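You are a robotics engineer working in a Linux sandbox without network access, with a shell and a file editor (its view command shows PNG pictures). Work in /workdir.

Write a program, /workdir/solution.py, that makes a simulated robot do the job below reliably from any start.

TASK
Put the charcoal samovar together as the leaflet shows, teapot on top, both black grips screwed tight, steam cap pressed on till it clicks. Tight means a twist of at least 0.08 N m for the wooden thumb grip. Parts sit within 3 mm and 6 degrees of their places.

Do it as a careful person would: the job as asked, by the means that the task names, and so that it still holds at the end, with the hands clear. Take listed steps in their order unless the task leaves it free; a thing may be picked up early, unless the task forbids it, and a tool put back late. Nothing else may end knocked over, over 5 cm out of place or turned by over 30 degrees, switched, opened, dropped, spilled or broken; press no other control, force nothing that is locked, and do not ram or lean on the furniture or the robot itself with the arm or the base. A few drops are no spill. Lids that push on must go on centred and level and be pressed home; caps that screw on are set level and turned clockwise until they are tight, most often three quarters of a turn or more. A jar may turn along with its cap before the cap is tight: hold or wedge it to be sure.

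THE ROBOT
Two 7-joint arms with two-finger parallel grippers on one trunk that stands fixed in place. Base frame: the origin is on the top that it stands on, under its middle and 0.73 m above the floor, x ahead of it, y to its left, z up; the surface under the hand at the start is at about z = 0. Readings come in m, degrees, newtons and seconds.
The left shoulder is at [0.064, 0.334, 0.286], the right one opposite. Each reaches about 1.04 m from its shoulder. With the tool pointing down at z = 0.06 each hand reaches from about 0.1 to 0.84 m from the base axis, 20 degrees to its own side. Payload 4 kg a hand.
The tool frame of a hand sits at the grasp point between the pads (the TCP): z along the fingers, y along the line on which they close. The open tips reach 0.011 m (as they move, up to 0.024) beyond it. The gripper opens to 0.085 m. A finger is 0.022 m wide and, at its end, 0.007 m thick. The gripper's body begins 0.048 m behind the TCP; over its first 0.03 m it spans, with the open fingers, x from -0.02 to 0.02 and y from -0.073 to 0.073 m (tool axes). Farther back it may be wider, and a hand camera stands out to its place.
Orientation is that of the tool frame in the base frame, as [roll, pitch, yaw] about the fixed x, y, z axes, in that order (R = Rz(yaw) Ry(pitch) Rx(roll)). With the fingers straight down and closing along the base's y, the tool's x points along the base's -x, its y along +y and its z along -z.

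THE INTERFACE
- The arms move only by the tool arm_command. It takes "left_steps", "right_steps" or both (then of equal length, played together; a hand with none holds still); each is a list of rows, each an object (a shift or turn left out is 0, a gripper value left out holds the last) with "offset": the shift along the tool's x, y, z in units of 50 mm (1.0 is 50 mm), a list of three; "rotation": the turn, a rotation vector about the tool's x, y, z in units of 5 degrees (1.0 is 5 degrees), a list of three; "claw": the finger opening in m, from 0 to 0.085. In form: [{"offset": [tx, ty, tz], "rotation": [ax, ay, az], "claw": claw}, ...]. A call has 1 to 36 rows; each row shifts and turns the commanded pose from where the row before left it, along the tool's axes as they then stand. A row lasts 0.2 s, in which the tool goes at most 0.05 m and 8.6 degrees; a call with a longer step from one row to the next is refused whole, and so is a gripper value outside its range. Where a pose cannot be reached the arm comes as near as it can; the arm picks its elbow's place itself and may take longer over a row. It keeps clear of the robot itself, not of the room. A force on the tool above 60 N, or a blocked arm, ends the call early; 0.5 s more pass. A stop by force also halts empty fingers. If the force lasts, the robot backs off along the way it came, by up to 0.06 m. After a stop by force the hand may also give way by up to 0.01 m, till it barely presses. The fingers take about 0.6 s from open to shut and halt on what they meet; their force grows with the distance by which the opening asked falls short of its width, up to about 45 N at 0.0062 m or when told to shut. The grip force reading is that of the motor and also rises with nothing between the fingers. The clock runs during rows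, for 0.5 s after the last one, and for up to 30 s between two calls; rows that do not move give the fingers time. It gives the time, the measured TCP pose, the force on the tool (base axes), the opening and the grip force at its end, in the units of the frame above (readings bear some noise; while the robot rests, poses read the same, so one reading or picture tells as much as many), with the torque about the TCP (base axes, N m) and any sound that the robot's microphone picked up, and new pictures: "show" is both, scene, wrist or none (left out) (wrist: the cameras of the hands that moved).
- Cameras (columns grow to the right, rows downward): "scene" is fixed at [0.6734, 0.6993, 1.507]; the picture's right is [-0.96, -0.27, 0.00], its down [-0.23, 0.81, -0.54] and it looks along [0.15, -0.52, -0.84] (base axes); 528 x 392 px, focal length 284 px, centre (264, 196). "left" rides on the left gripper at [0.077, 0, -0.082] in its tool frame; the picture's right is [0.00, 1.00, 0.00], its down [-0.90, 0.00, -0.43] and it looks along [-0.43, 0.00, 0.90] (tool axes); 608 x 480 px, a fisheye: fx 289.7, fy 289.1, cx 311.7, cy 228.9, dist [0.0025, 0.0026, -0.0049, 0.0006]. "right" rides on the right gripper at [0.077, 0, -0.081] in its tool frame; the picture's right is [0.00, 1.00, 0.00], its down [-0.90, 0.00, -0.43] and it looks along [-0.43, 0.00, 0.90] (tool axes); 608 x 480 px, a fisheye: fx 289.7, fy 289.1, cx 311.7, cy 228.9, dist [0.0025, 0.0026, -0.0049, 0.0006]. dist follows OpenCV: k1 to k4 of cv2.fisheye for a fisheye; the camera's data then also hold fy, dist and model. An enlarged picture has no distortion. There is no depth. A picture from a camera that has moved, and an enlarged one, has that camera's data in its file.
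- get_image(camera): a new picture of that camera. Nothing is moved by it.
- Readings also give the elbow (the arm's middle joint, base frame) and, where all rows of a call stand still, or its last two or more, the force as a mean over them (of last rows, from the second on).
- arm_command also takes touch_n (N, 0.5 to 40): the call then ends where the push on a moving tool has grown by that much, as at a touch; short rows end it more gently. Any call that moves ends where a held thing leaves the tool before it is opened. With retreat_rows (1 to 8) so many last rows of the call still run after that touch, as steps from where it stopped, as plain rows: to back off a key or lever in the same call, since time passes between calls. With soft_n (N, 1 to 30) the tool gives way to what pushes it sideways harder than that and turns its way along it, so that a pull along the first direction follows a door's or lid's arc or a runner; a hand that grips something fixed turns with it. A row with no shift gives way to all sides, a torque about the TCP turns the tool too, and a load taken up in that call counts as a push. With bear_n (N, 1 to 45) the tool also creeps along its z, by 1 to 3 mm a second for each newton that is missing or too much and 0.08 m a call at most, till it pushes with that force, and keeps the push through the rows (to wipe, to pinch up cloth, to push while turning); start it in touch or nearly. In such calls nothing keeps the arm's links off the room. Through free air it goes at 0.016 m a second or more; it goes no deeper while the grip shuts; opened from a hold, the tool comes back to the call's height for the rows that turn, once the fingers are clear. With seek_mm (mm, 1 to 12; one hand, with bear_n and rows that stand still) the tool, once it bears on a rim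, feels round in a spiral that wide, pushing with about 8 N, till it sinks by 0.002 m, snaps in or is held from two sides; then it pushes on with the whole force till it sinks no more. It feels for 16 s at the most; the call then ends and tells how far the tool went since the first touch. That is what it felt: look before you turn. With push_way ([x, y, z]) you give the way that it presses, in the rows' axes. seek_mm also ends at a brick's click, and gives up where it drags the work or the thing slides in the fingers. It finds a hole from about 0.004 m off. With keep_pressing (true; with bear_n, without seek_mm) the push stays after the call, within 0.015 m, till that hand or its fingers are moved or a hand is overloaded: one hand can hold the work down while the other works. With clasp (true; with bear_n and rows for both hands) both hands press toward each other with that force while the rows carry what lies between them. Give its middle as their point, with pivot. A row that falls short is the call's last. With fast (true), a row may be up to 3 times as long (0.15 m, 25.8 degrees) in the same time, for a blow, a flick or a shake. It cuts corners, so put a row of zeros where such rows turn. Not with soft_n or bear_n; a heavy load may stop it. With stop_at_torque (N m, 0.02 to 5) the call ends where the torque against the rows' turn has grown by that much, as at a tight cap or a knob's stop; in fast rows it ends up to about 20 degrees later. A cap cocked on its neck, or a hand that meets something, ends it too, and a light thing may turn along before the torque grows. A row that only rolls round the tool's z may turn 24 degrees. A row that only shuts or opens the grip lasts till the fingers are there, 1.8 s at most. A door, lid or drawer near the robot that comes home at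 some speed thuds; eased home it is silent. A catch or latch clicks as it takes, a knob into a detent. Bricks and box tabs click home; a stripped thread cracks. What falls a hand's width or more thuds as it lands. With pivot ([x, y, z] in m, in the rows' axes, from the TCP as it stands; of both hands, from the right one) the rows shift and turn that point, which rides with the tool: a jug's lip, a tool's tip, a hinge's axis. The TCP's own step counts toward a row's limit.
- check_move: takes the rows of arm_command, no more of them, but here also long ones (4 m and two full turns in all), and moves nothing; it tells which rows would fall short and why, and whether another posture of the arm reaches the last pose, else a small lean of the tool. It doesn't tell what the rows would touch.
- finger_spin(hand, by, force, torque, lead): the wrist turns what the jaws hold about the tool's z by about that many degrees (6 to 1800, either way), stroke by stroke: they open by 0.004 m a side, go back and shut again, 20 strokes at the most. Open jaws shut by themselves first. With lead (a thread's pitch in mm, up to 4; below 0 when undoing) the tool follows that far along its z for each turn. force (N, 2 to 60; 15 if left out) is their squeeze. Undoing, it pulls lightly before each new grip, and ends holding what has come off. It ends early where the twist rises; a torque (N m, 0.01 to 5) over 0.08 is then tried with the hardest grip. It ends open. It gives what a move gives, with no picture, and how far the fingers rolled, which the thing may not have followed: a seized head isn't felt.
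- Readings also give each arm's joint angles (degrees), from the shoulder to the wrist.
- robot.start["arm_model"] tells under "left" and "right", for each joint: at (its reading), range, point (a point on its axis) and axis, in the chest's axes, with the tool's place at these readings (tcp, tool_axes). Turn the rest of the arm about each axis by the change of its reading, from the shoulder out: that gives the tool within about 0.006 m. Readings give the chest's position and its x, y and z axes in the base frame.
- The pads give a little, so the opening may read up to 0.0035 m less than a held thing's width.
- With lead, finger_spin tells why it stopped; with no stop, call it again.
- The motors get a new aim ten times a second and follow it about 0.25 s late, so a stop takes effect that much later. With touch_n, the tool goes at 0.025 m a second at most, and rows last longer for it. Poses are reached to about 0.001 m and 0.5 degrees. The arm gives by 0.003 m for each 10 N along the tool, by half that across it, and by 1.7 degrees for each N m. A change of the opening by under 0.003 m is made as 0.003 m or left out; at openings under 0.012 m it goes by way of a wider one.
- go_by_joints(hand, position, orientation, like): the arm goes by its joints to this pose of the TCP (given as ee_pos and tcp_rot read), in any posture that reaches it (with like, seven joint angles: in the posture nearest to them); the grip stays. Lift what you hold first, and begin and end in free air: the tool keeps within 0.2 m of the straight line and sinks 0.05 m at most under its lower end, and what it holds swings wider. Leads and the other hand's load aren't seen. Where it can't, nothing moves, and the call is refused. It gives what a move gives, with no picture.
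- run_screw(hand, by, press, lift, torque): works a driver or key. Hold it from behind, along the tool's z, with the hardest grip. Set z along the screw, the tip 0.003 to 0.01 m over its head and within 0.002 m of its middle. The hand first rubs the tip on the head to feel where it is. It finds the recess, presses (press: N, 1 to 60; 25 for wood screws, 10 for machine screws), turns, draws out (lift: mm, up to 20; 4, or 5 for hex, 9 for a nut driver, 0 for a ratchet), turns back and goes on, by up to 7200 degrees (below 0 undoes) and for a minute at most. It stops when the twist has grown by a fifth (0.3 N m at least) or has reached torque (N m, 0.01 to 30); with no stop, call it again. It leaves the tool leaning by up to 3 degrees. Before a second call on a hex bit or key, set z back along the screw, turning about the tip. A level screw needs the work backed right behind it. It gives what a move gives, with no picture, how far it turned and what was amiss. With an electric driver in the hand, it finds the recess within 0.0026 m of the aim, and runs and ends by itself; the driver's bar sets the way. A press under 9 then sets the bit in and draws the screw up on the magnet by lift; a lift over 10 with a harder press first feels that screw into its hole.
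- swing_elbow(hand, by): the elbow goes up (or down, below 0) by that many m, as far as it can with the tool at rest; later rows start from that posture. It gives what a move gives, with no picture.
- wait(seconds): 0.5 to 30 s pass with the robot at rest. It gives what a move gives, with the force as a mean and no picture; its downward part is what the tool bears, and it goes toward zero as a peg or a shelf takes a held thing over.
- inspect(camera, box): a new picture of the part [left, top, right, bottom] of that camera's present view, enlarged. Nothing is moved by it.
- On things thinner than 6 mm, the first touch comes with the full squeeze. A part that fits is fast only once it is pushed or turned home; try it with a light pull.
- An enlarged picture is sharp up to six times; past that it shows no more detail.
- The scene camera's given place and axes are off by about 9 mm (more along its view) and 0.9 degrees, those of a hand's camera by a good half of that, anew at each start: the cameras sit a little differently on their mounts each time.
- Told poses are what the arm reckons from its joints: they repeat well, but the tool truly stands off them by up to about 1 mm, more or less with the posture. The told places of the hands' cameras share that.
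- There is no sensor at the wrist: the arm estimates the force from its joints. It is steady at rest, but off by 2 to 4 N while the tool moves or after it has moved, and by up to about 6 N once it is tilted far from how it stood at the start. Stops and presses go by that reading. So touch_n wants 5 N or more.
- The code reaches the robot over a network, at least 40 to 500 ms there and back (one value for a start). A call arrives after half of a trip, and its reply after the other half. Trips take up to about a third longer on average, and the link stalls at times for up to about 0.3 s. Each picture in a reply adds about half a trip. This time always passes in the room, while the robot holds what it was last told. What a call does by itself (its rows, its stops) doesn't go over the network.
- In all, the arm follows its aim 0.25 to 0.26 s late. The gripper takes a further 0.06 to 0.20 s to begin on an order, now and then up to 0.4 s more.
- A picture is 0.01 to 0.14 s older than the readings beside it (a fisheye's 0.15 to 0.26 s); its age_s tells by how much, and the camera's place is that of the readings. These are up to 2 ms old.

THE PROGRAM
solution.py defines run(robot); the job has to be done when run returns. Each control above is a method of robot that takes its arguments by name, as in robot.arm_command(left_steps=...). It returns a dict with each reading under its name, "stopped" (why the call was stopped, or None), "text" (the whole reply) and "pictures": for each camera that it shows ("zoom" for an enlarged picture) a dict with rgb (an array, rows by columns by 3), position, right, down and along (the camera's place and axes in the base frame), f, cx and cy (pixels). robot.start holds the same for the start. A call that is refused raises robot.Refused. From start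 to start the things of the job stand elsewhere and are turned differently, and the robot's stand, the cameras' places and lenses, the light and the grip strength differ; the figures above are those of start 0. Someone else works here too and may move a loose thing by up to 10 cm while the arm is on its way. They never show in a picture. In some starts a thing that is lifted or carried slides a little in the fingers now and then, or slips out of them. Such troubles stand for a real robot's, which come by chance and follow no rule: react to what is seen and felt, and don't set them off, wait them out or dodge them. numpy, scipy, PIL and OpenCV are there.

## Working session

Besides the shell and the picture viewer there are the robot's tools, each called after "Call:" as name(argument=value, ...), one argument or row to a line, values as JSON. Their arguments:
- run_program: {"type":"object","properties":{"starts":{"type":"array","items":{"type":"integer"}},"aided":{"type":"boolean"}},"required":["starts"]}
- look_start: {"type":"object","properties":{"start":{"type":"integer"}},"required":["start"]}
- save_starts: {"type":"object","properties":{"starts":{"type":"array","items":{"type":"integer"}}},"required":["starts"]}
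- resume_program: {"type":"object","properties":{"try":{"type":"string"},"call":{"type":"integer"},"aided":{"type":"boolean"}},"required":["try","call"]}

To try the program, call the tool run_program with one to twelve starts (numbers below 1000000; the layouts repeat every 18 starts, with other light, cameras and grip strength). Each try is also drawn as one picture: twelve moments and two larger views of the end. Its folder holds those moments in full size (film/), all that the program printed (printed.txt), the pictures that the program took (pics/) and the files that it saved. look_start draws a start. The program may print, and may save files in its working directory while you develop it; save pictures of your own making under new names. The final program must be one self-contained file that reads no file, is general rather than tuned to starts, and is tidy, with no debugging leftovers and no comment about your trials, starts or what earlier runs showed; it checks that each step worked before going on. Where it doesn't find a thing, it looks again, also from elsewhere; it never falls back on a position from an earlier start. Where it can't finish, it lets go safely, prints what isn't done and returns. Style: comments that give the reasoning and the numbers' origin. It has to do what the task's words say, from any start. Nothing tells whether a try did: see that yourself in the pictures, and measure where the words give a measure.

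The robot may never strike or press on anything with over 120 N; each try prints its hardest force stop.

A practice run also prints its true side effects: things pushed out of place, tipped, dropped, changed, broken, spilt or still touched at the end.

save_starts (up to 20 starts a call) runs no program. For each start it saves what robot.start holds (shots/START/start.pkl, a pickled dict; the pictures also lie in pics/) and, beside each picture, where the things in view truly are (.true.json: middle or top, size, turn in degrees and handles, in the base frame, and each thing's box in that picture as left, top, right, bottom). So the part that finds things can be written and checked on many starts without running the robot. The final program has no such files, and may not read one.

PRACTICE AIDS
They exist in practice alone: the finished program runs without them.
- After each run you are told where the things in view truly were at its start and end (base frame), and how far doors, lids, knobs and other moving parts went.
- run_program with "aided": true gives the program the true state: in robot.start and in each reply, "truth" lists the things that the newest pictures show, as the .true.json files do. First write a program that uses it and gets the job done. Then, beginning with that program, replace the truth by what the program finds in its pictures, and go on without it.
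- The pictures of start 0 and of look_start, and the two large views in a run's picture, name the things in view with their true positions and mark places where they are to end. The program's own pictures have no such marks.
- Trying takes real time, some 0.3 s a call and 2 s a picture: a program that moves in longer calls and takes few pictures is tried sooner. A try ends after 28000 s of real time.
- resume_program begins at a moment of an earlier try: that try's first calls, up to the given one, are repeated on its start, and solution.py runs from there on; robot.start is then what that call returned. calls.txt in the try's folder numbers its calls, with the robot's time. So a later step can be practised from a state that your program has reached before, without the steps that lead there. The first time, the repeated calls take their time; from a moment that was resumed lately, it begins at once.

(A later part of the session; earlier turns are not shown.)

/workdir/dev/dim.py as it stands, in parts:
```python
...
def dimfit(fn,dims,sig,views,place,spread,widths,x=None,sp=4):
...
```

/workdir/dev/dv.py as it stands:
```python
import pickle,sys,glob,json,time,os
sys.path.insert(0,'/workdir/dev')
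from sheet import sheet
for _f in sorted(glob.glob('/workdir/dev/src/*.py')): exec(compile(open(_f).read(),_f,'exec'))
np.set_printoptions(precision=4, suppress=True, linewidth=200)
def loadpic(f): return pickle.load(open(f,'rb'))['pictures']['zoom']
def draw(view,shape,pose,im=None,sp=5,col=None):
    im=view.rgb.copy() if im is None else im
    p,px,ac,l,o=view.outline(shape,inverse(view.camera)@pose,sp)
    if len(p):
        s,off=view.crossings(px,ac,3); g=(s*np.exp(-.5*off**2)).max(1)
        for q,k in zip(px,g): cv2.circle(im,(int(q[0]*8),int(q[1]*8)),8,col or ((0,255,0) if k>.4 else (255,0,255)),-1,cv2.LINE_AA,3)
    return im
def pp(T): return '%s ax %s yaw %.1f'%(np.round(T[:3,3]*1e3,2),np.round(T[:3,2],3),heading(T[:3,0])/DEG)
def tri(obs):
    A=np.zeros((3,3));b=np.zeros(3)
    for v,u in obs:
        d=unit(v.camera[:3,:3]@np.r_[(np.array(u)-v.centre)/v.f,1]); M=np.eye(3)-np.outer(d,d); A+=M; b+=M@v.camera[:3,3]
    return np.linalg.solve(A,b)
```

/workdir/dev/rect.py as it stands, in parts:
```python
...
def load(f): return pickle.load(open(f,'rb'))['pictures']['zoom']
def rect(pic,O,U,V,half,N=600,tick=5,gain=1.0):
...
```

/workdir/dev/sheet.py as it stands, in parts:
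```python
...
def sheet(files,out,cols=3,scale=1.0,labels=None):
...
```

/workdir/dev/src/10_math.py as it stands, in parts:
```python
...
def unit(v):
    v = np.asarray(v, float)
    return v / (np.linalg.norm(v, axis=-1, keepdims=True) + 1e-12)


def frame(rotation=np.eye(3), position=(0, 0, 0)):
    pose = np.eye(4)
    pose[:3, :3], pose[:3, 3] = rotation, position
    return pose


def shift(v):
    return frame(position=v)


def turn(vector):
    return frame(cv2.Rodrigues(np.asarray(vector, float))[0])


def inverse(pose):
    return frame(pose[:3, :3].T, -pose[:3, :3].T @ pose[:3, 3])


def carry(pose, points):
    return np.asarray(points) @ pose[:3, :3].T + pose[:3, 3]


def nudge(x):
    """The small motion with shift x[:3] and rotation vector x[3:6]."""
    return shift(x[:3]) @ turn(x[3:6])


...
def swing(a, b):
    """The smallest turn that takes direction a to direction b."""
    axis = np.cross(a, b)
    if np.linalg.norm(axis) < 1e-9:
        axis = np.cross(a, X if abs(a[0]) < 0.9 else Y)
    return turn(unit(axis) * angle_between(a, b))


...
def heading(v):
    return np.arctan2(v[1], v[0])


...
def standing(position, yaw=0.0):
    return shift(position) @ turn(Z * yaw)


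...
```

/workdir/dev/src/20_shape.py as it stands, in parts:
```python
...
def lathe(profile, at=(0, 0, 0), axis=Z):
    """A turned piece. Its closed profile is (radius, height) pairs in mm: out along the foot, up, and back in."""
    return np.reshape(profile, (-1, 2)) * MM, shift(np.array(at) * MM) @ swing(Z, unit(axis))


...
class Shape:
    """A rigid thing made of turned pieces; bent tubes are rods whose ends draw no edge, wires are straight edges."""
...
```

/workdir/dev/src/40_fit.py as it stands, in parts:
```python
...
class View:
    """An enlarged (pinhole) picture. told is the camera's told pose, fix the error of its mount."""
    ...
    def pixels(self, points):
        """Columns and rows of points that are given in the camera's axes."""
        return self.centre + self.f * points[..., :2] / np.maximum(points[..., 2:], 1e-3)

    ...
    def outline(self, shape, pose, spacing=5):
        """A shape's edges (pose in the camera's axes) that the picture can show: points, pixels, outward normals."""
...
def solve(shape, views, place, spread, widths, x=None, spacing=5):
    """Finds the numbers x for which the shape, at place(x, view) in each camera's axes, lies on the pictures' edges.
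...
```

View /workdir/viz/a.png

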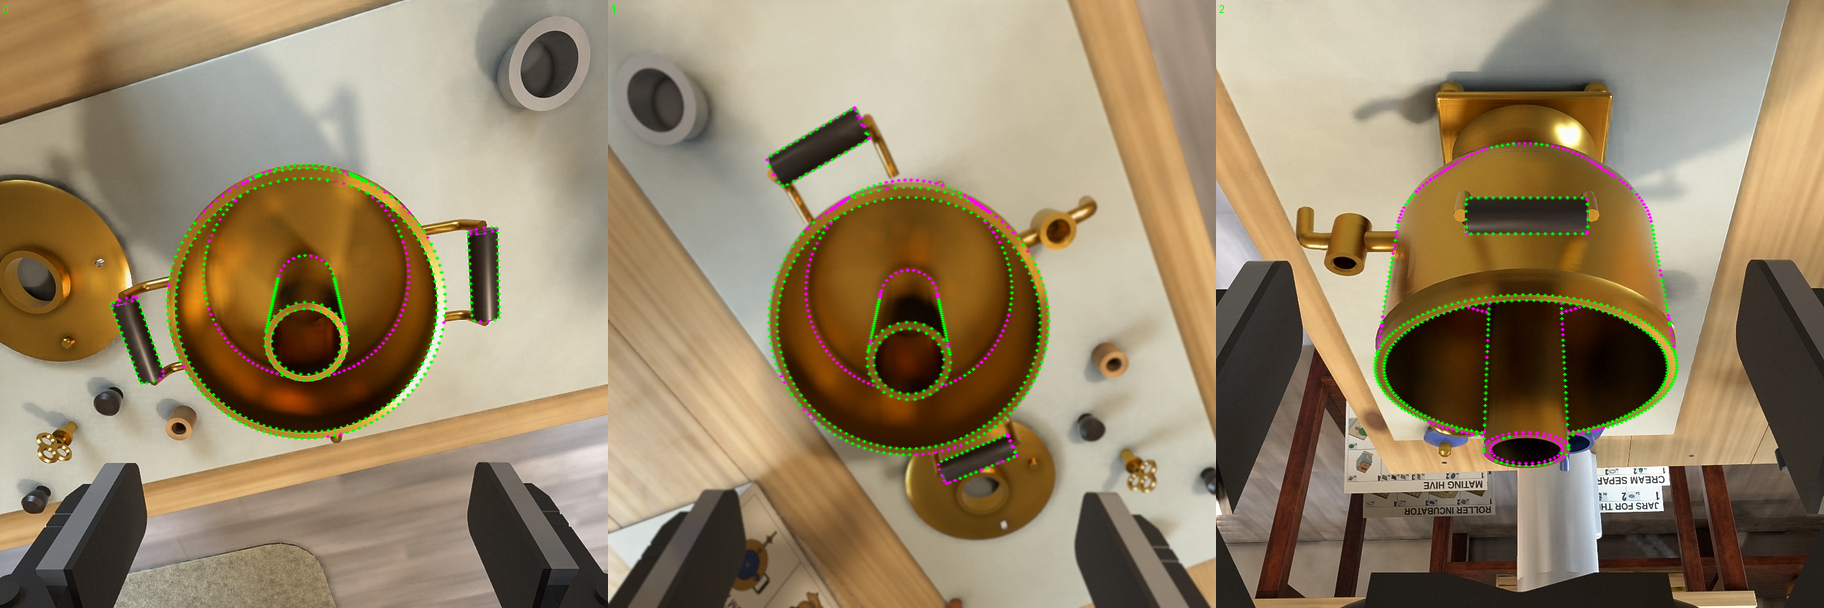

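```bash
cd /workdir; cat > dev/t1.py <<'E'
exec(open('dev/dim.py').read())
R='runs/008_start29/'
def sam(ro,ri,zr,co,ci,zc,hx,hz,hr,hl,rb,h1,h2,wall,cf,sy,sz,so,si,sc,sb):
    return Shape([lathe([wall,80,wall,zr-h2-2,rb,zr-h2,rb,zr-h1,ro,zr,ri,zr,ri,80]),lathe([co,80,co,zc,ci,zc,ci,80]),
       lathe([0,sb,so,sb,so,sz,sc,sz,si,sz-1.2,si,sz-22,0,sz-22],(0,-sy,0))]+[rod((s*hx,-hl,hz),(s*hx,hl,hz),hr) for s in(-1,1)],[lathe([0,50,55,60,69,78,69,82,0,82])])
V=[]
for h in 'rl':
    for i in range(6):
        v=View(loadpic(R+f'{h}_cal_{i}.pkl')); v.h=h; v.i=len(V); V.append(v)
for n in ['r_body_1','r_tap_0','r_tap_1']:
    v=View(loadpic(R+n+'.pkl')); v.h='r'; v.i=len(V); V.append(v)
x0,_,P0=pickle.load(open('viz/cal8.pkl','rb'))
P0=standing(P0[:3,3]*[1,1,0]+[0,0,.012],heading(P0[:3,0]))
def place(x,v):
    m=x[6:12] if v.h=='r' else x[12:18]; k=1+x[18+(v.h=='l')]
    return np.diag([k,k,1,1])@inverse(v.told@nudge(m)@nudge(x[20+6*v.i:26+6*v.i]))@P0@nudge(x[:6])
d=dict(ro=72,ri=67.5,zr=166,co=19,ci=16,zc=200,hx=97.7,hz=146.5,hr=7,hl=23.6,rb=74,h1=3,h2=8,wall=71.5,cf=0,sy=100,sz=97,so=11,si=6,sc=7.2,sb=70)
for fs in (0,0.02):
  spread=[.01,.01,1e-5,1e-5,1e-5,.1]+([.006]*3+[.01]*3)*2+[fs]*2+([3e-4]*3+[1.5e-3]*3)*len(V)
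  x=np.zeros(len(spread)); x[6:18]=x0[6:18]
  x,d=dimfit(sam,d,{k:2 for k in d}|{'zc':0,'cf':0},V,place,spread,(12,8,6,4,4,3,3,2,1.5,1,1,1),x); print(x[:20]*1e3)
  print(np.round(x[20:].reshape(-1,6)*1e3,2))
  if fs==0: pickle.dump((x,d,P0@nudge(x[:6])),open('viz/cal8b.pkl','wb'))
for v in V: v.camera=v.told@nudge(x[6:12] if v.h=='r' else x[12:18])@nudge(x[20+6*v.i:26+6*v.i])
P=P0@nudge(x[:6]); print(pp(P))
sheet([draw(V[i],sam(**d),P) for i in (12,13,14)],'viz/a.png',3)
E
time python3 dev/t1.py
```

```text
0.68/0.48 0.67/0.63 0.66/0.57 0.47/0.91 0.68/0.50 0.52/0.89 0.67/0.59 0.64/0.63 0.63/0.76 0.49/0.98 0.62/0.71 0.47/0.94 0.50/1.04 0.59/0.56 0.46/0.84
ro=69.47(0.07), ri=69.42(0.06), zr=162.24(0.05), co=19.22(0.03), ci=15.92(0.03), hx=98.31(0.09), hz=141.34(0.09), hr=5.27(0.02), hl=24.66(0.06), rb=73.27(0.64), h1=7.63(0.77), h2=8.00(2.00), wall=71.77(0.08), sy=100.13(0.10), sz=98.46(0.11), so=11.10(0.02), si=6.48(0.03), sc=7.44(0.02), sb=69.77(0.15)
[  0.7135  -0.0909  -0.0019   0.0013  -0.0001 -14.3061   3.8361   4.9573 -11.9949   2.8938 -15.9646  10.7546   1.5185  -1.3956  -9.8071   8.6619  -3.602    5.5236   0.       0.    ]
[[ -0.39  -0.17  -0.82  -0.32   2.7    2.65]
 [ -0.86  -0.87  -1.47  -0.99  -0.11   6.97]
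 [ -0.73   0.41  -0.72  -0.88   2.32   1.83]
 [  0.22   0.22   0.54   1.17   4.07   0.9 ]
 [ -0.61   0.01   0.12  -3.41   0.49   1.27]
 [  0.16   0.61   2.55   3.99  -1.02  -0.95]
 [  0.34  -0.67  -1.35   0.59   0.74  -0.33]
 [  0.86   0.4   -0.74  -1.95   0.97  -1.55]
 [ -0.38  -0.56  -1.27  -1.62  -3.49   4.69]
 [ -0.01   0.65   1.87   2.07   3.69   0.37]
 [ -0.61   0.13  -0.94  -2.92  -2.35  -0.48]
 [ -0.2    0.05   2.41   3.99   0.38  -2.59]
 [  0.04   0.5    1.45   1.83   3.28  -1.38]
 [ -0.92  -1.03  -1.24   1.12   0.73   3.7 ]
 [  3.11   0.34  -0.43  -2.49 -12.85 -14.75]]
0.61/0.73 0.60/0.67 0.59/0.60 0.44/0.99 0.60/0.63 0.47/0.90 0.56/0.85 0.57/0.69 0.53/0.99 0.47/0.94 0.61/0.61 0.45/0.99 0.48/0.98 0.60/0.58 0.54/0.64
ro=69.24(0.07), ri=69.05(0.07), zr=162.13(0.06), co=19.07(0.03), ci=15.92(0.03), hx=99.79(0.10), hz=140.29(0.09), hr=2.75(0.03), hl=24.63(0.07), rb=71.54(1.69), h1=11.43(1.05), h2=8.00(2.00), wall=70.99(0.09), sy=99.31(0.11), sz=98.88(0.10), so=11.03(0.02), si=7.34(0.03), sc=7.39(0.02), sb=70.17(0.14)
[  1.0861   0.3397  -0.0015   0.0003   0.0002 -15.5432   4.1156   4.9274 -16.963    3.1088 -14.9698  10.0382   0.9844  -0.7526 -13.0297  12.4352  -2.6006   6.5817  27.1047  18.6225]
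[[ 0.04 -0.3  -1.26  0.97  0.38 -0.16]
 [-1.09 -0.48 -1.68  2.21 -2.1   5.21]
 [-0.49  0.5  -1.06 -0.04  1.83  2.28]
 [ 0.12  0.77  0.89  0.66  4.13  1.72]
 [-0.47 -0.37  0.64 -1.5  -0.93  0.64]
 [ 0.15  0.41  2.46  3.22 -1.38 -0.64]
 [ 0.38 -0.72 -1.27  1.09  0.09  1.22]
 [ 0.93  0.74 -1.3  -0.38  3.16 -0.65]
 [-0.33 -0.54 -1.05 -2.17 -4.9   4.97]
 [ 0.05  0.62  1.4  -0.18  3.14 -1.2 ]
 [-0.68  0.03 -0.29 -0.81 -2.21  0.07]
 [-0.34 -0.12  2.48  2.71  0.67 -4.26]
 [ 0.09 -0.32  0.61 -3.44  2.53 -1.83]
 [-0.57 -0.53 -0.87 -0.81  2.39  2.66]
 [ 2.23  0.33  0.23 -1.25 -7.22 -9.66]]
[450.97 -64.64  12.  ] ax [0. 0. 1.] yaw 129.8
real	0m36.701s
user	0m59.717s
sys	0m3.357s
```

View /workdir/viz/a.png

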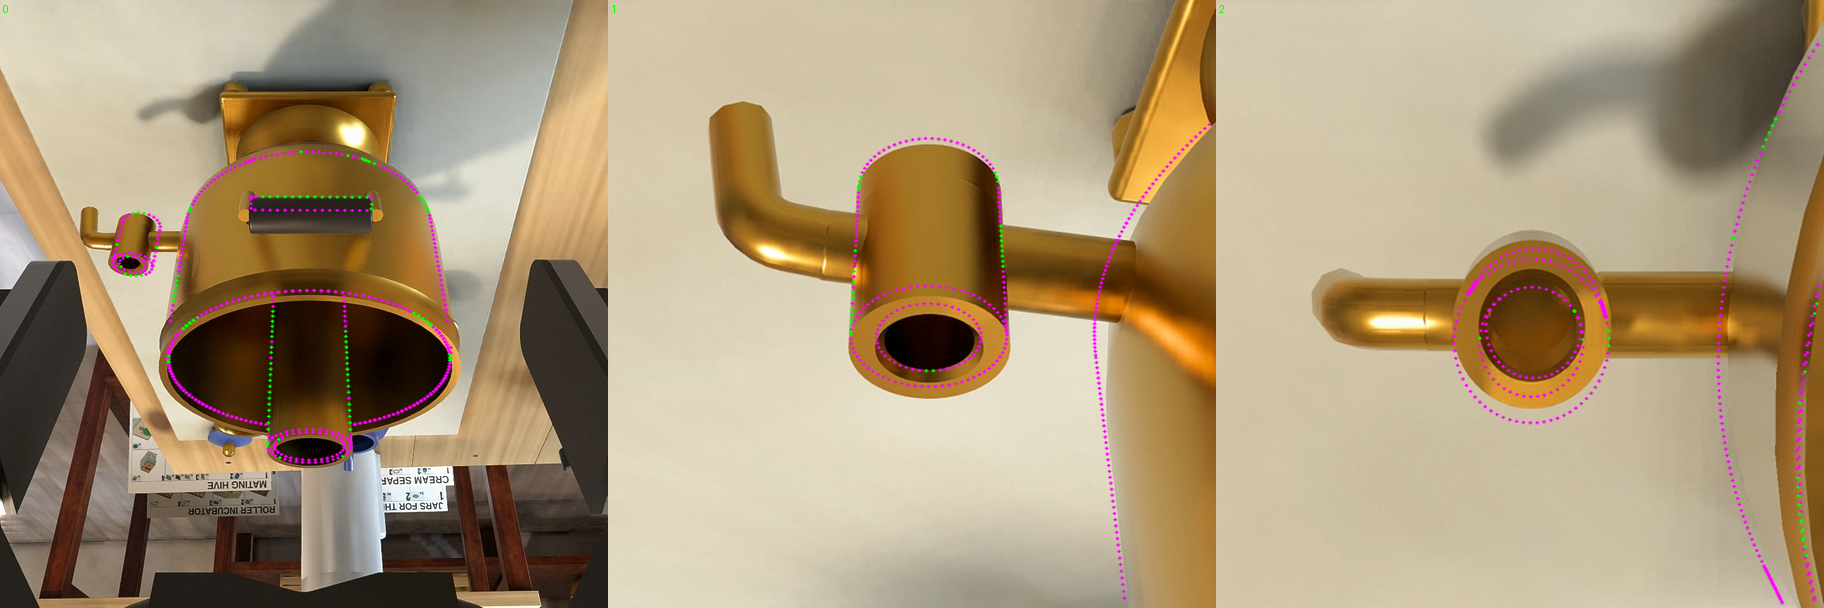

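```bash
cd /workdir; export OMP_NUM_THREADS=1; python3 - <<'E'
s=open('dev/t1.py').read()
i=s.index('for fs in')
s=s[:i]+'''
print(P0)
for v in V: v.camera=v.told@nudge(x0[6:12] if v.h=='r' else x0[12:18])
so=tri([(V[13],(1537-1216,346)),(V[14],(316,932-608)),(V[12],(737-608,263))]); print('socket',carry(inverse(P0),so))
so=carry(inverse(P0),so)*1e3; d.update(sy=-so[1],sz=so[2],sb=so[2]-28,ro=71.7)
for fs in (0,0.02):
  spread=[.01,.01,1e-5,1e-5,1e-5,.1]+([.006]*3+[.01]*3)*2+[fs]*2+([3e-4]*3+[1.5e-3]*3)*len(V)
  if fs==0:
    x=np.zeros(len(spread)); x[6:18]=x0[6:18]
    x,_,_=solve(sam(**d),V,place,spread,(6,4,4,3,2),x)
  x,d=dimfit(sam,d,{k:1 for k in d}|{'zc':0,'cf':0},V,place,spread,(2,2,1.5,1.5,1,1,1),x); print(x[:20]*1e3)
  if fs==0:
    print(np.round(x[20:].reshape(-1,6)*1e3,2))
    pickle.dump((x,d,P0@nudge(x[:6])),open('viz/cal8b.pkl','wb'))
    for v in V: v.camera=v.told@nudge(x[6:12] if v.h=='r' else x[12:18])@nudge(x[20+6*v.i:26+6*v.i])
    P=P0@nudge(x[:6]); print(pp(P))
    sheet([draw(V[i],sam(**d),P) for i in (12,13,14)],'viz/a.png',3)
'''
open('dev/t1.py','w').write(s)
E
time python3 dev/t1.py
```

```text
[[-0.6523 -0.758   0.      0.4519]
 [ 0.758  -0.6523  0.     -0.0652]
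 [ 0.      0.      1.      0.012 ]
 [ 0.      0.      0.      1.    ]]
socket [-0.     -0.1001  0.0977]
0.71/0.34 0.70/0.37 0.70/0.35 0.71/0.34 0.71/0.27 0.70/0.40 0.69/0.45 0.67/0.48 0.68/0.45 0.67/0.47 0.69/0.35 0.63/0.55 0.63/0.51 0.59/0.57 0.63/0.59
ro=71.81(0.05), ri=67.72(0.05), zr=164.85(0.05), co=19.02(0.02), ci=15.71(0.03), hx=97.97(0.07), hz=145.00(0.07), hr=7.13(0.02), hl=23.66(0.04), rb=73.33(0.06), h1=11.43(0.42), h2=11.83(0.06), wall=71.30(0.07), sy=99.93(0.08), sz=97.83(0.11), so=10.95(0.02), si=6.13(0.02), sc=7.19(0.05), sb=69.68(0.14)
[-0.5314 -0.2216  0.0004  0.0005 -0.0005 -5.4708  0.5622  2.9715 -9.1682 -4.3935 -5.7781  3.5666  0.6337 -2.6874 -7.0496  1.2033  0.0098 -3.7973  0.      0.    ]
[[ 0.01  0.13  0.15 -0.83  0.11  0.7 ]
 [ 0.03  0.11 -0.11 -1.65  0.6   2.83]
 [-0.18  0.09 -0.02  0.18 -0.68  2.4 ]
 [ 0.06  0.33 -0.21 -0.34 -0.01  0.56]
 [-0.15 -0.11  0.1  -0.92 -1.12  1.38]
 [-0.11 -0.04 -0.14 -1.37 -0.78  0.57]
 [ 0.14 -0.07  0.12  0.72  1.24 -0.84]
 [ 0.2   0.28  0.34 -0.3  -0.49 -1.51]
 [-0.26  0.39 -0.16  0.43 -0.25  1.92]
 [ 0.07 -0.22  0.03  0.07  0.89  0.46]
 [-0.24  0.1  -0.35 -1.35 -1.19  0.2 ]
 [ 0.09 -0.49 -0.01  0.46 -0.2  -0.32]
 [ 0.45 -0.17 -0.14 -0.26  0.31  2.53]
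 [-1.04 -0.3  -0.9   1.19  3.38 -8.8 ]
 [ 0.95 -0.01  1.25  3.89 -1.93 -2.09]]
[452.46 -65.5   12.  ] ax [ 0. -0.  1.] yaw 130.4
0.71/0.39 0.70/0.42 0.69/0.42 0.71/0.39 0.71/0.26 0.69/0.43 0.68/0.49 0.67/0.50 0.68/0.50 0.67/0.51 0.69/0.34 0.63/0.59 0.62/0.50 0.59/0.54 0.55/0.64
ro=72.06(0.06), ri=67.94(0.06), zr=164.74(0.05), co=19.08(0.02), ci=15.75(0.03), hx=98.27(0.08), hz=144.87(0.07), hr=7.15(0.02), hl=23.72(0.04), rb=73.51(0.07), h1=12.19(0.56), h2=11.84(0.11), wall=71.74(0.08), sy=100.44(0.10), sz=97.36(0.11), so=10.99(0.02), si=6.16(0.02), sc=7.35(0.02), sb=69.11(0.15)
[-0.4924 -0.0988  0.0005  0.0005 -0.0004 -4.4817  0.418   2.768  -9.5    -4.8626 -5.3634  2.3916  0.4552 -2.7277 -6.3613  1.2891  0.4617 -4.3369 -1.9107 -6.0638]
real	0m22.165s
user	0m20.023s
sys	0m1.917s
```

View /workdir/viz/a.png

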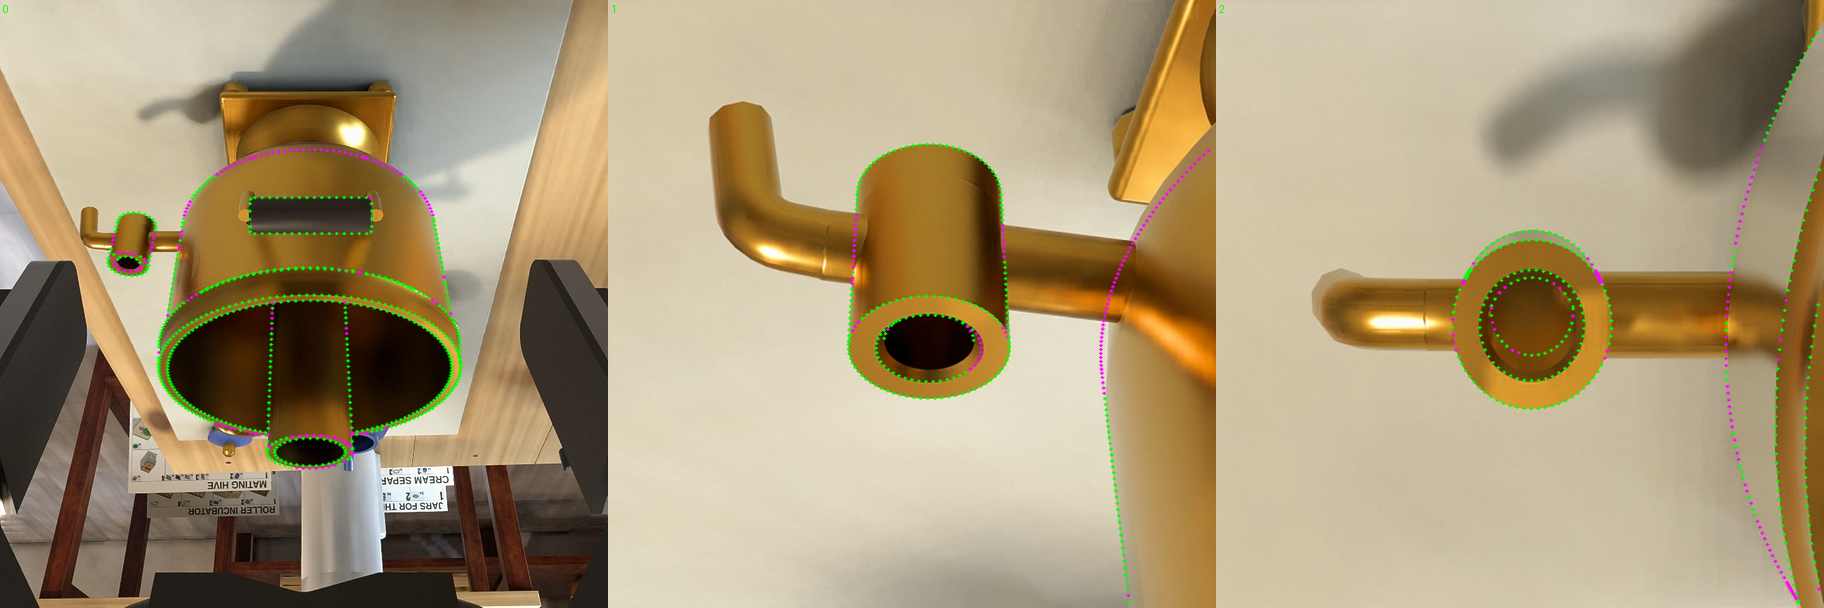

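```bash
cd /workdir
cat > dev/t1.py <<'E'
exec(open('dev/rect.py').read().split("if __name__")[0])
Q=np.array([.4865,0,.4165]); ims=[]
ex,ez=np.array([1.,0,0]),np.array([0,0,1.])
for n in ['g90_85','g90_20','gw0']:
    ims.append(rect(load(f'runs/006_start11/{n}.pkl'),Q+[0,0,0.06 if n=='gw0' else 0.04],ex,ez,.11 if n=='gw0' else .08,tick=10))
import cv2
x,d,P=pickle.load(open('viz/cal8b.pkl','rb'))
def fixed(f,m):
    p=dict(load(f)); R=np.c_[p['right'],p['down'],p['along']]; p['position']=p['position']+R@m[:3]; p['right'],p['down'],p['along']=(R@Rot.from_rotvec(m[3:]).as_matrix()).T; return p
a=np.radians(132); u=np.array([np.cos(a),np.sin(a),0])
ims.append(rect(fixed('runs/008_start29/l_pot_0.pkl',x[12:18]),np.array([.203,.161,.012+.04]),u,ez,.08,tick=10))
ims.append(rect(fixed('runs/008_start29/l_pot_2.pkl',x[12:18]),np.array([.203,.161,.078]),u,np.cross(ez,u),.08,tick=10))
ims.append(rect(fixed('runs/008_start29/r_cover_0.pkl',x[6:12]),np.array([.572,-.247,.012+.019]),np.array([np.cos(2.339),np.sin(2.339),0]),np.array([-np.sin(2.339),np.cos(2.339),0]),.08,tick=10))
sheet(ims,'viz/a.png',3)
E
python3 dev/t1.py
```

```text
(no output)
```

View /workdir/viz/a.png

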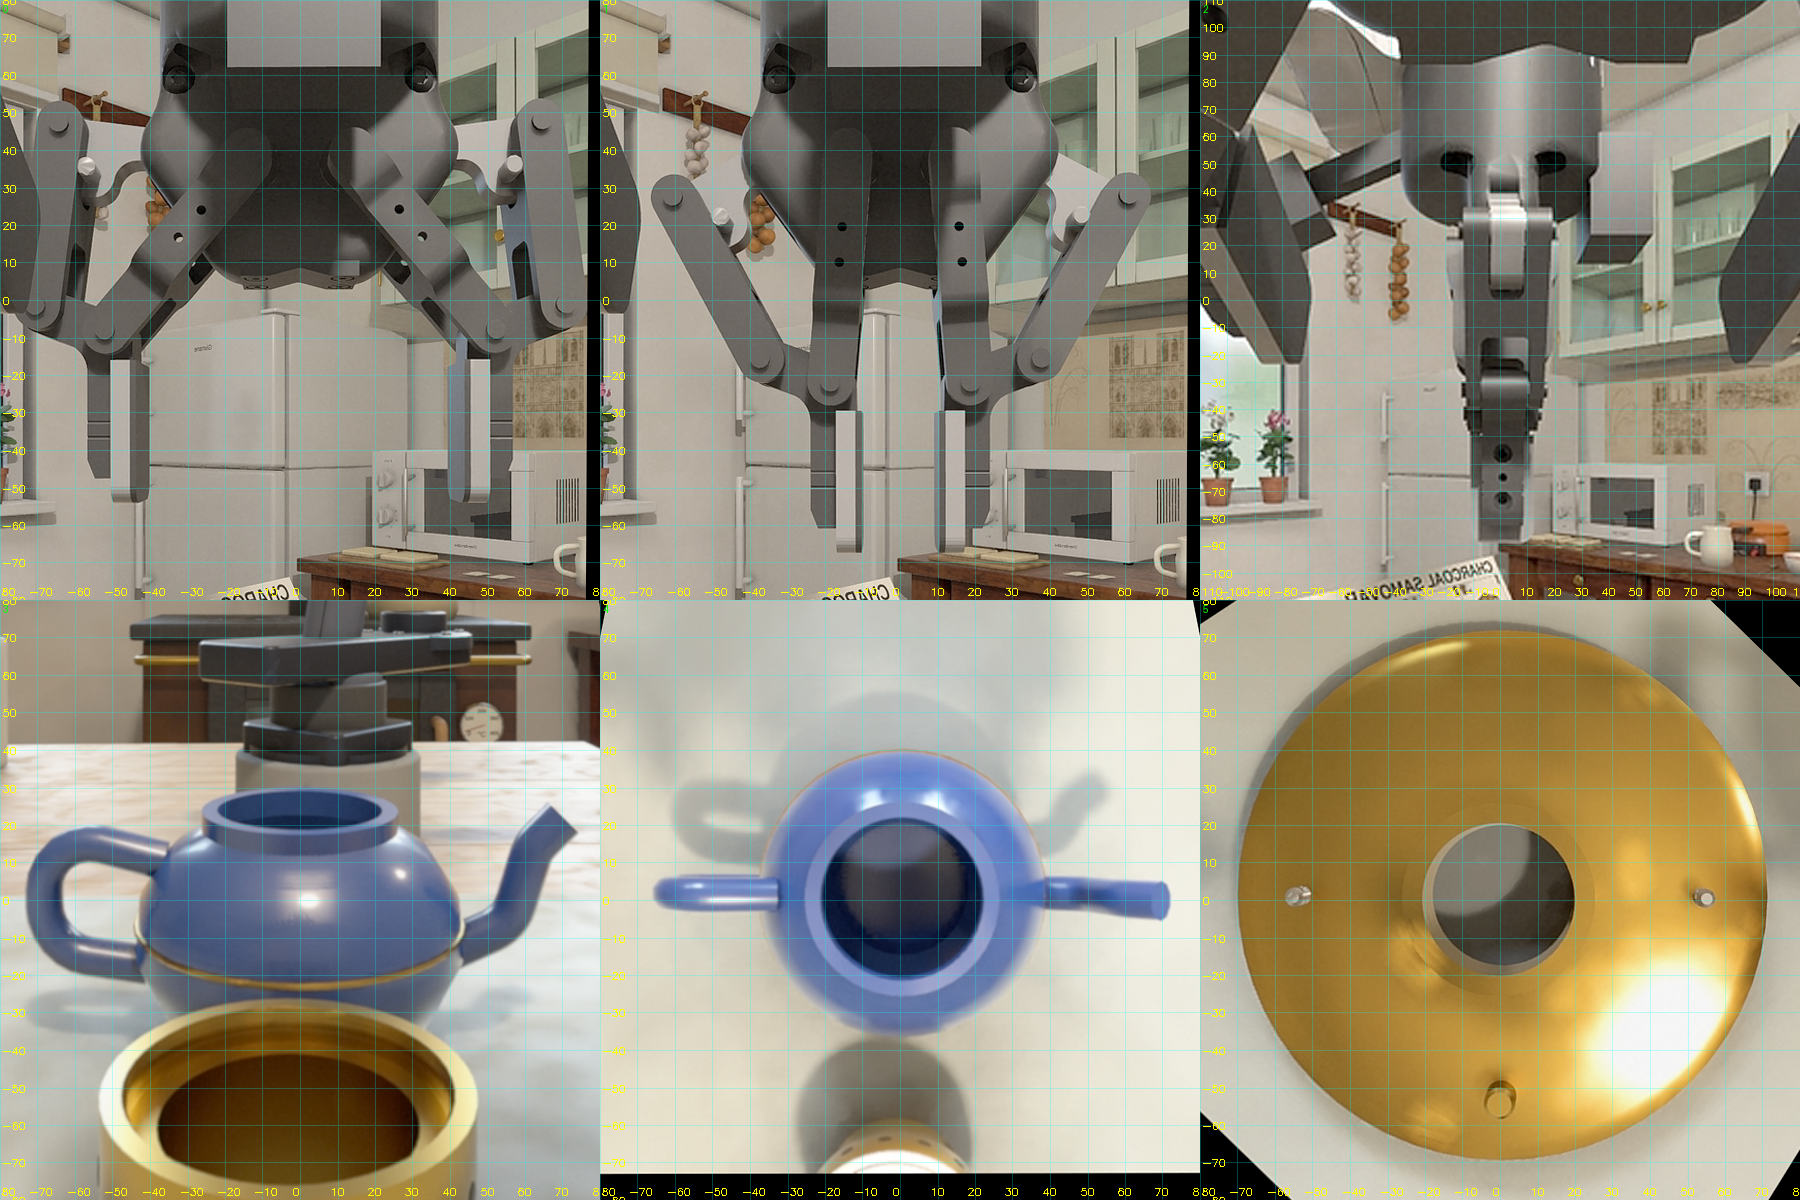

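```bash
cd /workdir; cat > dev/src/35_hand.py <<'E'

# ---------------------------------------------------------------- the hand's outline (tool axes)

OPEN = 0.085
MOUNT = frame(np.column_stack([Y, [-0.9028, 0, -0.43], [-0.43, 0, 0.9028]]), (0.0769, 0, -0.0818))


def tip_reach(opening):
    """How far the finger tips stand beyond the TCP: the pads swing on 57 mm links, from 11 mm (open) to 24 mm."""
    return np.sqrt(0.05715 ** 2 - (opening / 2 - 0.0049) ** 2) - 0.0326


def hand_bars(opening):
    """The hand as bars, in mm: the two ends (y, z) of the middle line, half the width, and the span in x."""
    face, tip = opening / 2 / MM, tip_reach(opening) / MM
    joint, elbow = (face + 8, tip - 45), (face + 26, tip - 50)
    finger = [((face + 3.3, tip), (face + 3.3, tip - 37.5), 3.3, -11, 11),
              ((face + 10, tip - 6), (face + 10, tip - 42), 3.5, -7.5, 7.5),
              ((face + 7, tip - 38), (12.7, -80), 7, -19, 19),
              (joint, (face + 32, tip - 50), 7, -13.5, 13.5),
              (elbow, (63, -108 + 1.4 * tip), 7, -14, 14)]
    mirrored = [((-a[0], a[1]), (-b[0], b[1]), *rest) for a, b, *rest in finger]
    body = [((0, -46), (0, -78), 27, -17, 17), ((0, -78), (0, -140), 40, -36, 36),
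            ((0, -140), (0, -300), 43, -43, 43)]
    return finger + mirrored + body


CAMERA_BAR = ((0, -72), (0, -126), 20, 36, 90)


def bar_points(bar, gap=1e9):
    """Points on a bar's surface, at most gap (mm) apart; by default only its corners."""
    a, b, half, x0, x1 = np.array(bar[0], float), np.array(bar[1], float), *bar[2:]
    counts = [int(size / gap) + 2 for size in (np.linalg.norm(b - a), 2 * half, x1 - x0)]
    grid = np.stack(np.meshgrid(*[np.linspace(0, 1, n) for n in counts]), -1).reshape(-1, 3)
    s, t, u = grid[((grid == 0) | (grid == 1)).any(1)].T
    flat = a + s[:, None] * (b - a) + (2 * t[:, None] - 1) * half * (unit(b - a) @ [[0, 1], [-1, 0]])
    return np.column_stack([x0 + u * (x1 - x0), flat]) * MM

E
cat > dev/src/45_search.py <<'E'

def hide_hand(view, opening):
    """Marks the part of a picture that the camera's own hand covers."""
    to_camera = inverse(view.camera) @ view.told @ inverse(MOUNT)
    covered = np.zeros_like(view.free)
    for bar in hand_bars(opening)[:-1]:
        points = carry(to_camera, bar_points(bar, 15))
        points = points[points[:, 2] > 0.015]
        if len(points) > 2:
            cv2.fillConvexPoly(covered, cv2.convexHull(view.pixels(points).round().astype(np.int32)), 1)
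    margin = 2 * int(0.004 * view.f) + 3
    view.free[cv2.dilate(covered, np.ones((margin, margin), np.uint8)) > 0] = 0


def edge_maps(view, cell):
    """For each of twelve directions, how clearly a sharp edge with that normal passes each cell of the picture."""
    sx, sy = view.slopes
    xx, xy, yy = (cv2.GaussianBlur((a * b).sum(2), (0, 0), 1.0) for a, b in ((sx, sx), (sx, sy), (sy, sy)))
    size = np.sqrt((sx * sx + sy * sy).sum(2))
    sharp = np.maximum(size - cv2.GaussianBlur(size, (0, 0), 3.0), 0)
    sure = sharp ** 2 / (sharp ** 2 + (2 * view.grain) ** 2) * view.free
    spin = np.hypot(xx - yy, 2 * xy) + 1e-6
    maps = []
    for k in range(12):
        alike = ((xx - yy) * np.cos(k * np.pi / 6) + 2 * xy * np.sin(k * np.pi / 6)) / spin
        wide = cv2.dilate(sure * np.maximum(alike, 0) ** 4, np.ones((cell, cell), np.uint8))
        maps.append(cv2.GaussianBlur(wide, (0, 0), 0.6 * cell)[::cell, ::cell])
    maps = np.array(maps, np.float32)
    # Texture answers in all directions; taking off the mean keeps it from passing for an outline.
    return maps - 0.5 * maps.mean(0)


def search(shape, view, poses, reach, blur, keep):
    """Slides each pose up to reach across the picture, in steps of about blur (both m); returns the best ones."""
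    to_camera = inverse(view.camera)
    scale = view.f / (to_camera @ poses[0])[2, 3]
    cell = max(2, round(blur * scale))
    n = max(1, round(reach * scale / cell))
    maps = np.pad(edge_maps(view, cell), ((0, 0), (n, n + 1), (n, n + 1)))
    windows = np.lib.stride_tricks.sliding_window_view(maps, (2 * n + 1, 2 * n + 1), (1, 2))
    found = []
    for pose in poses:
        seen = to_camera @ pose
        _, pixel, across, length, outer = view.outline(shape, seen, 2.5 * cell)
        if len(pixel) < 6:
            continue
        column, row = (pixel / cell).round().astype(int).T
        bins = (np.arctan2(across[:, 1], across[:, 0]) / np.pi * 12).round().astype(int) % 12
        weight = length * (1 + outer)
        score = np.tensordot(weight, windows[bins, row, column], 1) / weight.sum() ** 0.75
        r, c = np.unravel_index(score.argmax(), score.shape)
        slide = np.array([c - n, r - n, 0]) * cell * seen[2, 3] / view.f
        # Sliding changes the side from which the thing is seen, so it is turned along with the line of sight.
        spin = swing(seen[:3, 3], seen[:3, 3] + slide)[:3, :3]
        found.append((score.max(), view.camera @ frame(spin @ seen[:3, :3], seen[:3, 3] + slide)))
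    return [pose for _, pose in sorted(found, key=lambda f: -f[0])[:keep]]


def directions(count):
    """Unit vectors spread evenly over the sphere, from straight up to straight down."""
    z, t = np.linspace(1, -1, count), np.arange(count) * np.pi * (3 - np.sqrt(5))
    return np.column_stack([np.sqrt(1 - z * z) * np.cos(t), np.sqrt(1 - z * z) * np.sin(t), z])

E
cat > dev/models0.py <<'E'
def chain(pts,r): return [rod((a[0],0,a[1]),(b[0],0,b[1]),r) for a,b in zip(pts,pts[1:])]
def ring(R,a,b,at): return lathe([R-a,0,R-a/2,-b,R+a/2,-b,R+a,0,R+a/2,b,R-a/2,b],at,Y)
M={}
M['key']=(lambda p,c,z1,rc,z2,rn,z3,R,a,b,cx,cz,tz: Shape([lathe([0,0,p-c,0,p,c,p,z1,rc,z1,rc,z2,rn,z2,rn,z3,0,z3])]+[ring(R,a,b,q) for q in((-cx,0,cz),(cx,0,cz),(0,0,tz))]),
   dict(p=5.5,c=1.4,z1=21,rc=9,z2=25,rn=4,z3=33,R=7,a=2.4,b=2.1,cx=7.6,cz=37,tz=49.6),30,{'tz':0.3})
M['cap']=(lambda r,z1,rt,h,rb,rc: Shape([lathe([rc,0,r,0,r,z1,rt,h,0,h,0,12,rb,12,rb,1])]),dict(r=8,z1=14,rt=4.9,h=17,rb=4.5,rc=5.5),8.5,{'r':0})
M['grip']=(lambda r0,rn,zn,r,z1,z2,rt,zt,rb: Shape([lathe([rb,0,r0,0,rn,zn,r,z1,r,z2,rt,zt,0,26,0,10,rb,10])]),dict(r0=8,rn=6.3,zn=7,r=11.4,z1=13,z2=22,rt=7.8,zt=25.4,rb=2.6),13,{})
M['damper']=(lambda p,c,z1,r,z2,k,z3,kt,h: Shape([lathe([0,0,p-c,0,p,c,p,z1,r,z1,r,z2,k,z2,k,z3,kt,h,0,h])]),dict(p=15.2,c=1.2,z1=8,r=18.5,z2=11,k=7,z3=23,kt=4.8,h=25),12.5,{'r':0})
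M['lid']=(lambda p,c,z1,r,z2,z3,k,z4,kt,h: Shape([lathe([0,0,p-c,0,p,c,p,z1,r,z1,r,z2,k,z3,k,z4,kt,h,0,h])]),dict(p=17.5,c=1.2,z1=6,r=25.5,z2=9,z3=14,k=6.5,z4=26,kt=3.8,h=29),14.5,{'r':0})
M['inf']=(lambda p,c,z1,r,h,ri: Shape([lathe([0,0,p-c,0,p,c,p,z1,r,z1,r,h,ri,h,ri,3,0,3])]),dict(p=20.6,c=2,z1=35,r=25.5,h=37,ri=18),18.5,{'r':0})
M['crown']=(lambda p,z1,r,z2,h,ri,z3,z4,rb,c: Shape([lathe([rb+c,0,p,0,p,z1,r,z2,r,h,ri,h,ri,z3,rb,z4,rb,c])]),dict(p=23.5,z1=20,r=29,z2=34,h=46,ri=25.5,z3=41,z4=37,rb=19.8,c=1.2),23,{'r':0})
M['cover']=(lambda sk,z1,r,z2,z3,rc,h,ri,sx,sr,sz,vy,vr,vz,si: Shape([lathe([ri,z1,si,z1,si,0,sk,0,sk,z1,r,z1,r,z2,60,z3-1.5,rc,z3,rc,h,ri,h])]+[lathe([0,9,sr,9,sr,sz,0,sz],(s*sx,0,0)) for s in(-1,1)]+[lathe([0,9,vr,9,vr,vz-1,vr-1,vz,0,vz],(0,-vy,0))]),
   dict(sk=67.3,z1=4,r=74,z2=7,z3=12,rc=24.5,h=26,ri=19.7,sx=54,sr=2.3,sz=18.5,vy=54,vr=4.6,vz=19.5,si=64),13,{'r':0})
M['pot']=(lambda rn,ri,h,zn,r1,r2,r3,rb,zb,r4,r5,rf: Shape([lathe([0,0,rf,0,rf,4,r5,12,r4,22,rb-.8,zb-1,rb,zb,rb-.8,zb+1,r3,43,r2,52,r1,57,rn,zn,rn,h,ri,h,ri,58,38,40,38,25,0,5])],chain([(-34,52),(-52,55),(-63,52),(-68,42),(-67,32),(-61,26),(-52,24),(-41,24)],4.5)+chain([(41,27),(55,33),(62,52),(70,61)],5.3)),
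   dict(rn=25.5,ri=21.3,h=66,zn=60,r1=30,r2=35,r3=40,rb=43,zb=32,r4=40,r5=33,rf=24),33,{'rn':0,'rf':0,'r5':0})
E
cat > dev/t2.py <<'E'
exec(open('dev/dim.py').read()); exec(open('dev/models0.py').read())
x8,_,_=pickle.load(open('viz/cal8b.pkl','rb')); F8={'r':nudge(x8[6:12]),'l':nudge(x8[12:18])}
def V8(n): v=View(loadpic('runs/008_start29/'+n+'.pkl'),F8[n[0]]); hide_hand(v,.085); return v
def V7(n): return View(loadpic('runs/007_start11/'+n+'.pkl'))
def V5(n): return View(loadpic('runs/005_start0/'+n+'.pkl'))
Q=np.array([.42,0,.33]); up=lambda p,y=0: standing(p,y*DEG)
def held(sg,tl,y=0): return shift(Q)@turn(X*sg*tl*DEG)@turn(Z*y*DEG)
B=lambda x,y,n,yaw=0: up([x,y,.012+M[n][2]*MM],yaw)
D={'key':[(V8('r_key_1'),B(.701,-.183,'key',73)),(V5('z_key_0'),B(.663,-.082,'key',-48)),(V7('s0_key'),held(1,0,90)),(V7('s1_key'),held(1,55,90))],
 'cap':[(V5('z_cap_0'),B(.67,-.2,'cap')),(V7('s0_cap'),held(1,0)),(V7('s1_cap'),held(1,55))],
 'grip':[(V5('z_grip_0'),B(.7,-.109,'grip')),(V7('s0_grip'),held(1,0)),(V7('s1_grip'),held(1,55))],
 'damper':[(V5('z_damper_0'),B(.732,-.212,'damper')),(V7('s1_damper'),held(1,55))],
 'lid':[(V8('l_lid_0'),B(.22,.34,'lid')),(V8('l_lid_1'),B(.22,.34,'lid')),(V5('z_lid_0'),B(.367,.19,'lid')),(V7('z_lid_0'),B(.22,.34,'lid'))],
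 'inf':[(V8('l_inf_0'),B(.263,.006,'inf')),(V8('l_inf_1'),B(.263,.006,'inf')),(V7('s0_inf'),held(-1,0)),(V7('s1_inf'),held(-1,55))],
 'crown':[(V8('l_crown_0'),B(.28,.23,'crown')),(V8('l_crown_1'),B(.28,.23,'crown')),(V7('s0_crown'),held(-1,0)),(V7('s1_crown'),held(-1,55))],
 'cover':[(V8('r_cover_%d'%i),B(.572,-.247,'cover',134)) for i in range(3)]+[(V7('s0_cover'),held(1,0,194)),(V7('s1_cover'),held(1,55,194))],
 'pot':[(V8('l_pot_%d'%i),B(.203,.161,'pot',132)) for i in range(4)]}
ims=[]
for n in sys.argv[1:]:
    fn,d,zc,sig=M[n]; sh=fn(**d); P=[]; V=[]
    for v,T in D[n]:
        T=T@shift([0,0,-zc*MM]); c=search(sh,v,[T],.012,.0005 if zc<15 and n!='cover' else .0008,1)[0]
        yaw=.05 if n in('key','cover','pot') else 0
        T,s,l=fit(sh,[v],c,[.004]*3+[.03,.03,yaw],(5,4,4,3,3,2,2,1.5,1.5)); v.i=len(V); P.append(T); V.append(v)
    place=lambda x,v: inverse(v.camera)@P[v.i]@nudge(x[6*v.i:6*v.i+6])
    print(n); x,d=dimfit(fn,d,{k:.7 for k in d}|sig,V,place,([.002]*3+[.02,.02,yaw])*len(V),(4,3,3,2,2,2,1.5,1.5,1,1,1))
    for v in V:
        T=P[v.i]@nudge(x[6*v.i:6*v.i+6]); ims.append(draw(v,fn(**d),T,sp=7))
        if not np.allclose(v.camera,v.told): print('   ',pp(T))
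sheet(ims,'viz/a.png',5,.62)
E
export OMP_NUM_THREADS=1; time python3 dev/t2.py key cap grip damper lid inf
```

```text
key
0.61/0.37 0.62/0.45 0.63/0.71 0.66/0.53
p=5.43(0.02), c=1.48(0.04), z1=19.77(0.08), rc=8.93(0.03), z2=23.77(0.09), rn=3.92(0.02), z3=31.85(0.12), R=6.89(0.02), a=2.49(0.01), b=2.17(0.01), cx=7.98(0.03), cz=37.76(0.13), tz=49.68(0.17)
    [ 700.57 -183.33   11.87] ax [0.004 0.004 1.   ] yaw 73.3
cap
0.71/0.55 0.57/0.60 0.61/0.56
z1=14.42(0.03), rt=5.00(0.01), h=17.53(0.03), rb=5.21(0.05), rc=5.38(0.02)
grip
0.52/0.71 0.64/0.65 0.65/0.57
r0=8.10(0.02), rn=6.57(0.02), zn=6.13(0.02), r=11.23(0.02), z1=11.42(0.04), z2=21.89(0.04), rt=8.08(0.02), zt=25.50(0.03), rb=2.78(0.02)
damper
0.71/0.27 0.69/0.36
p=15.21(0.01), c=1.00(0.01), z1=7.99(0.02), z2=11.07(0.03), k=6.97(0.02), z3=23.06(0.06), kt=5.01(0.02), h=25.11(0.04)
lid
0.68/0.42 0.71/0.36 0.74/0.27 0.74/0.21
p=21.42(0.13), c=3.97(0.07), z1=5.91(0.09), z2=8.95(0.09), z3=14.97(0.09), k=6.97(0.01), z4=24.93(0.09), kt=4.00(0.01), h=28.00(0.09)
    [220.92 339.17  13.07] ax [0.004 0.003 1.   ] yaw 0.3
    [220.98 339.22  13.68] ax [0.003 0.002 1.   ] yaw 0.2
inf
0.68/0.37 0.67/0.46 0.67/0.35 0.66/0.52
p=20.77(0.01), c=2.01(0.01), z1=34.99(0.02), h=37.06(0.03), ri=18.09(0.01)
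    [263.24   5.3   12.19] ax [0.002 0.002 1.   ] yaw 0.1
    [263.14   5.66  12.11] ax [-0.003  0.002  1.   ] yaw 0.0
real	0m12.825s
user	0m11.974s
sys	0m0.641s
```

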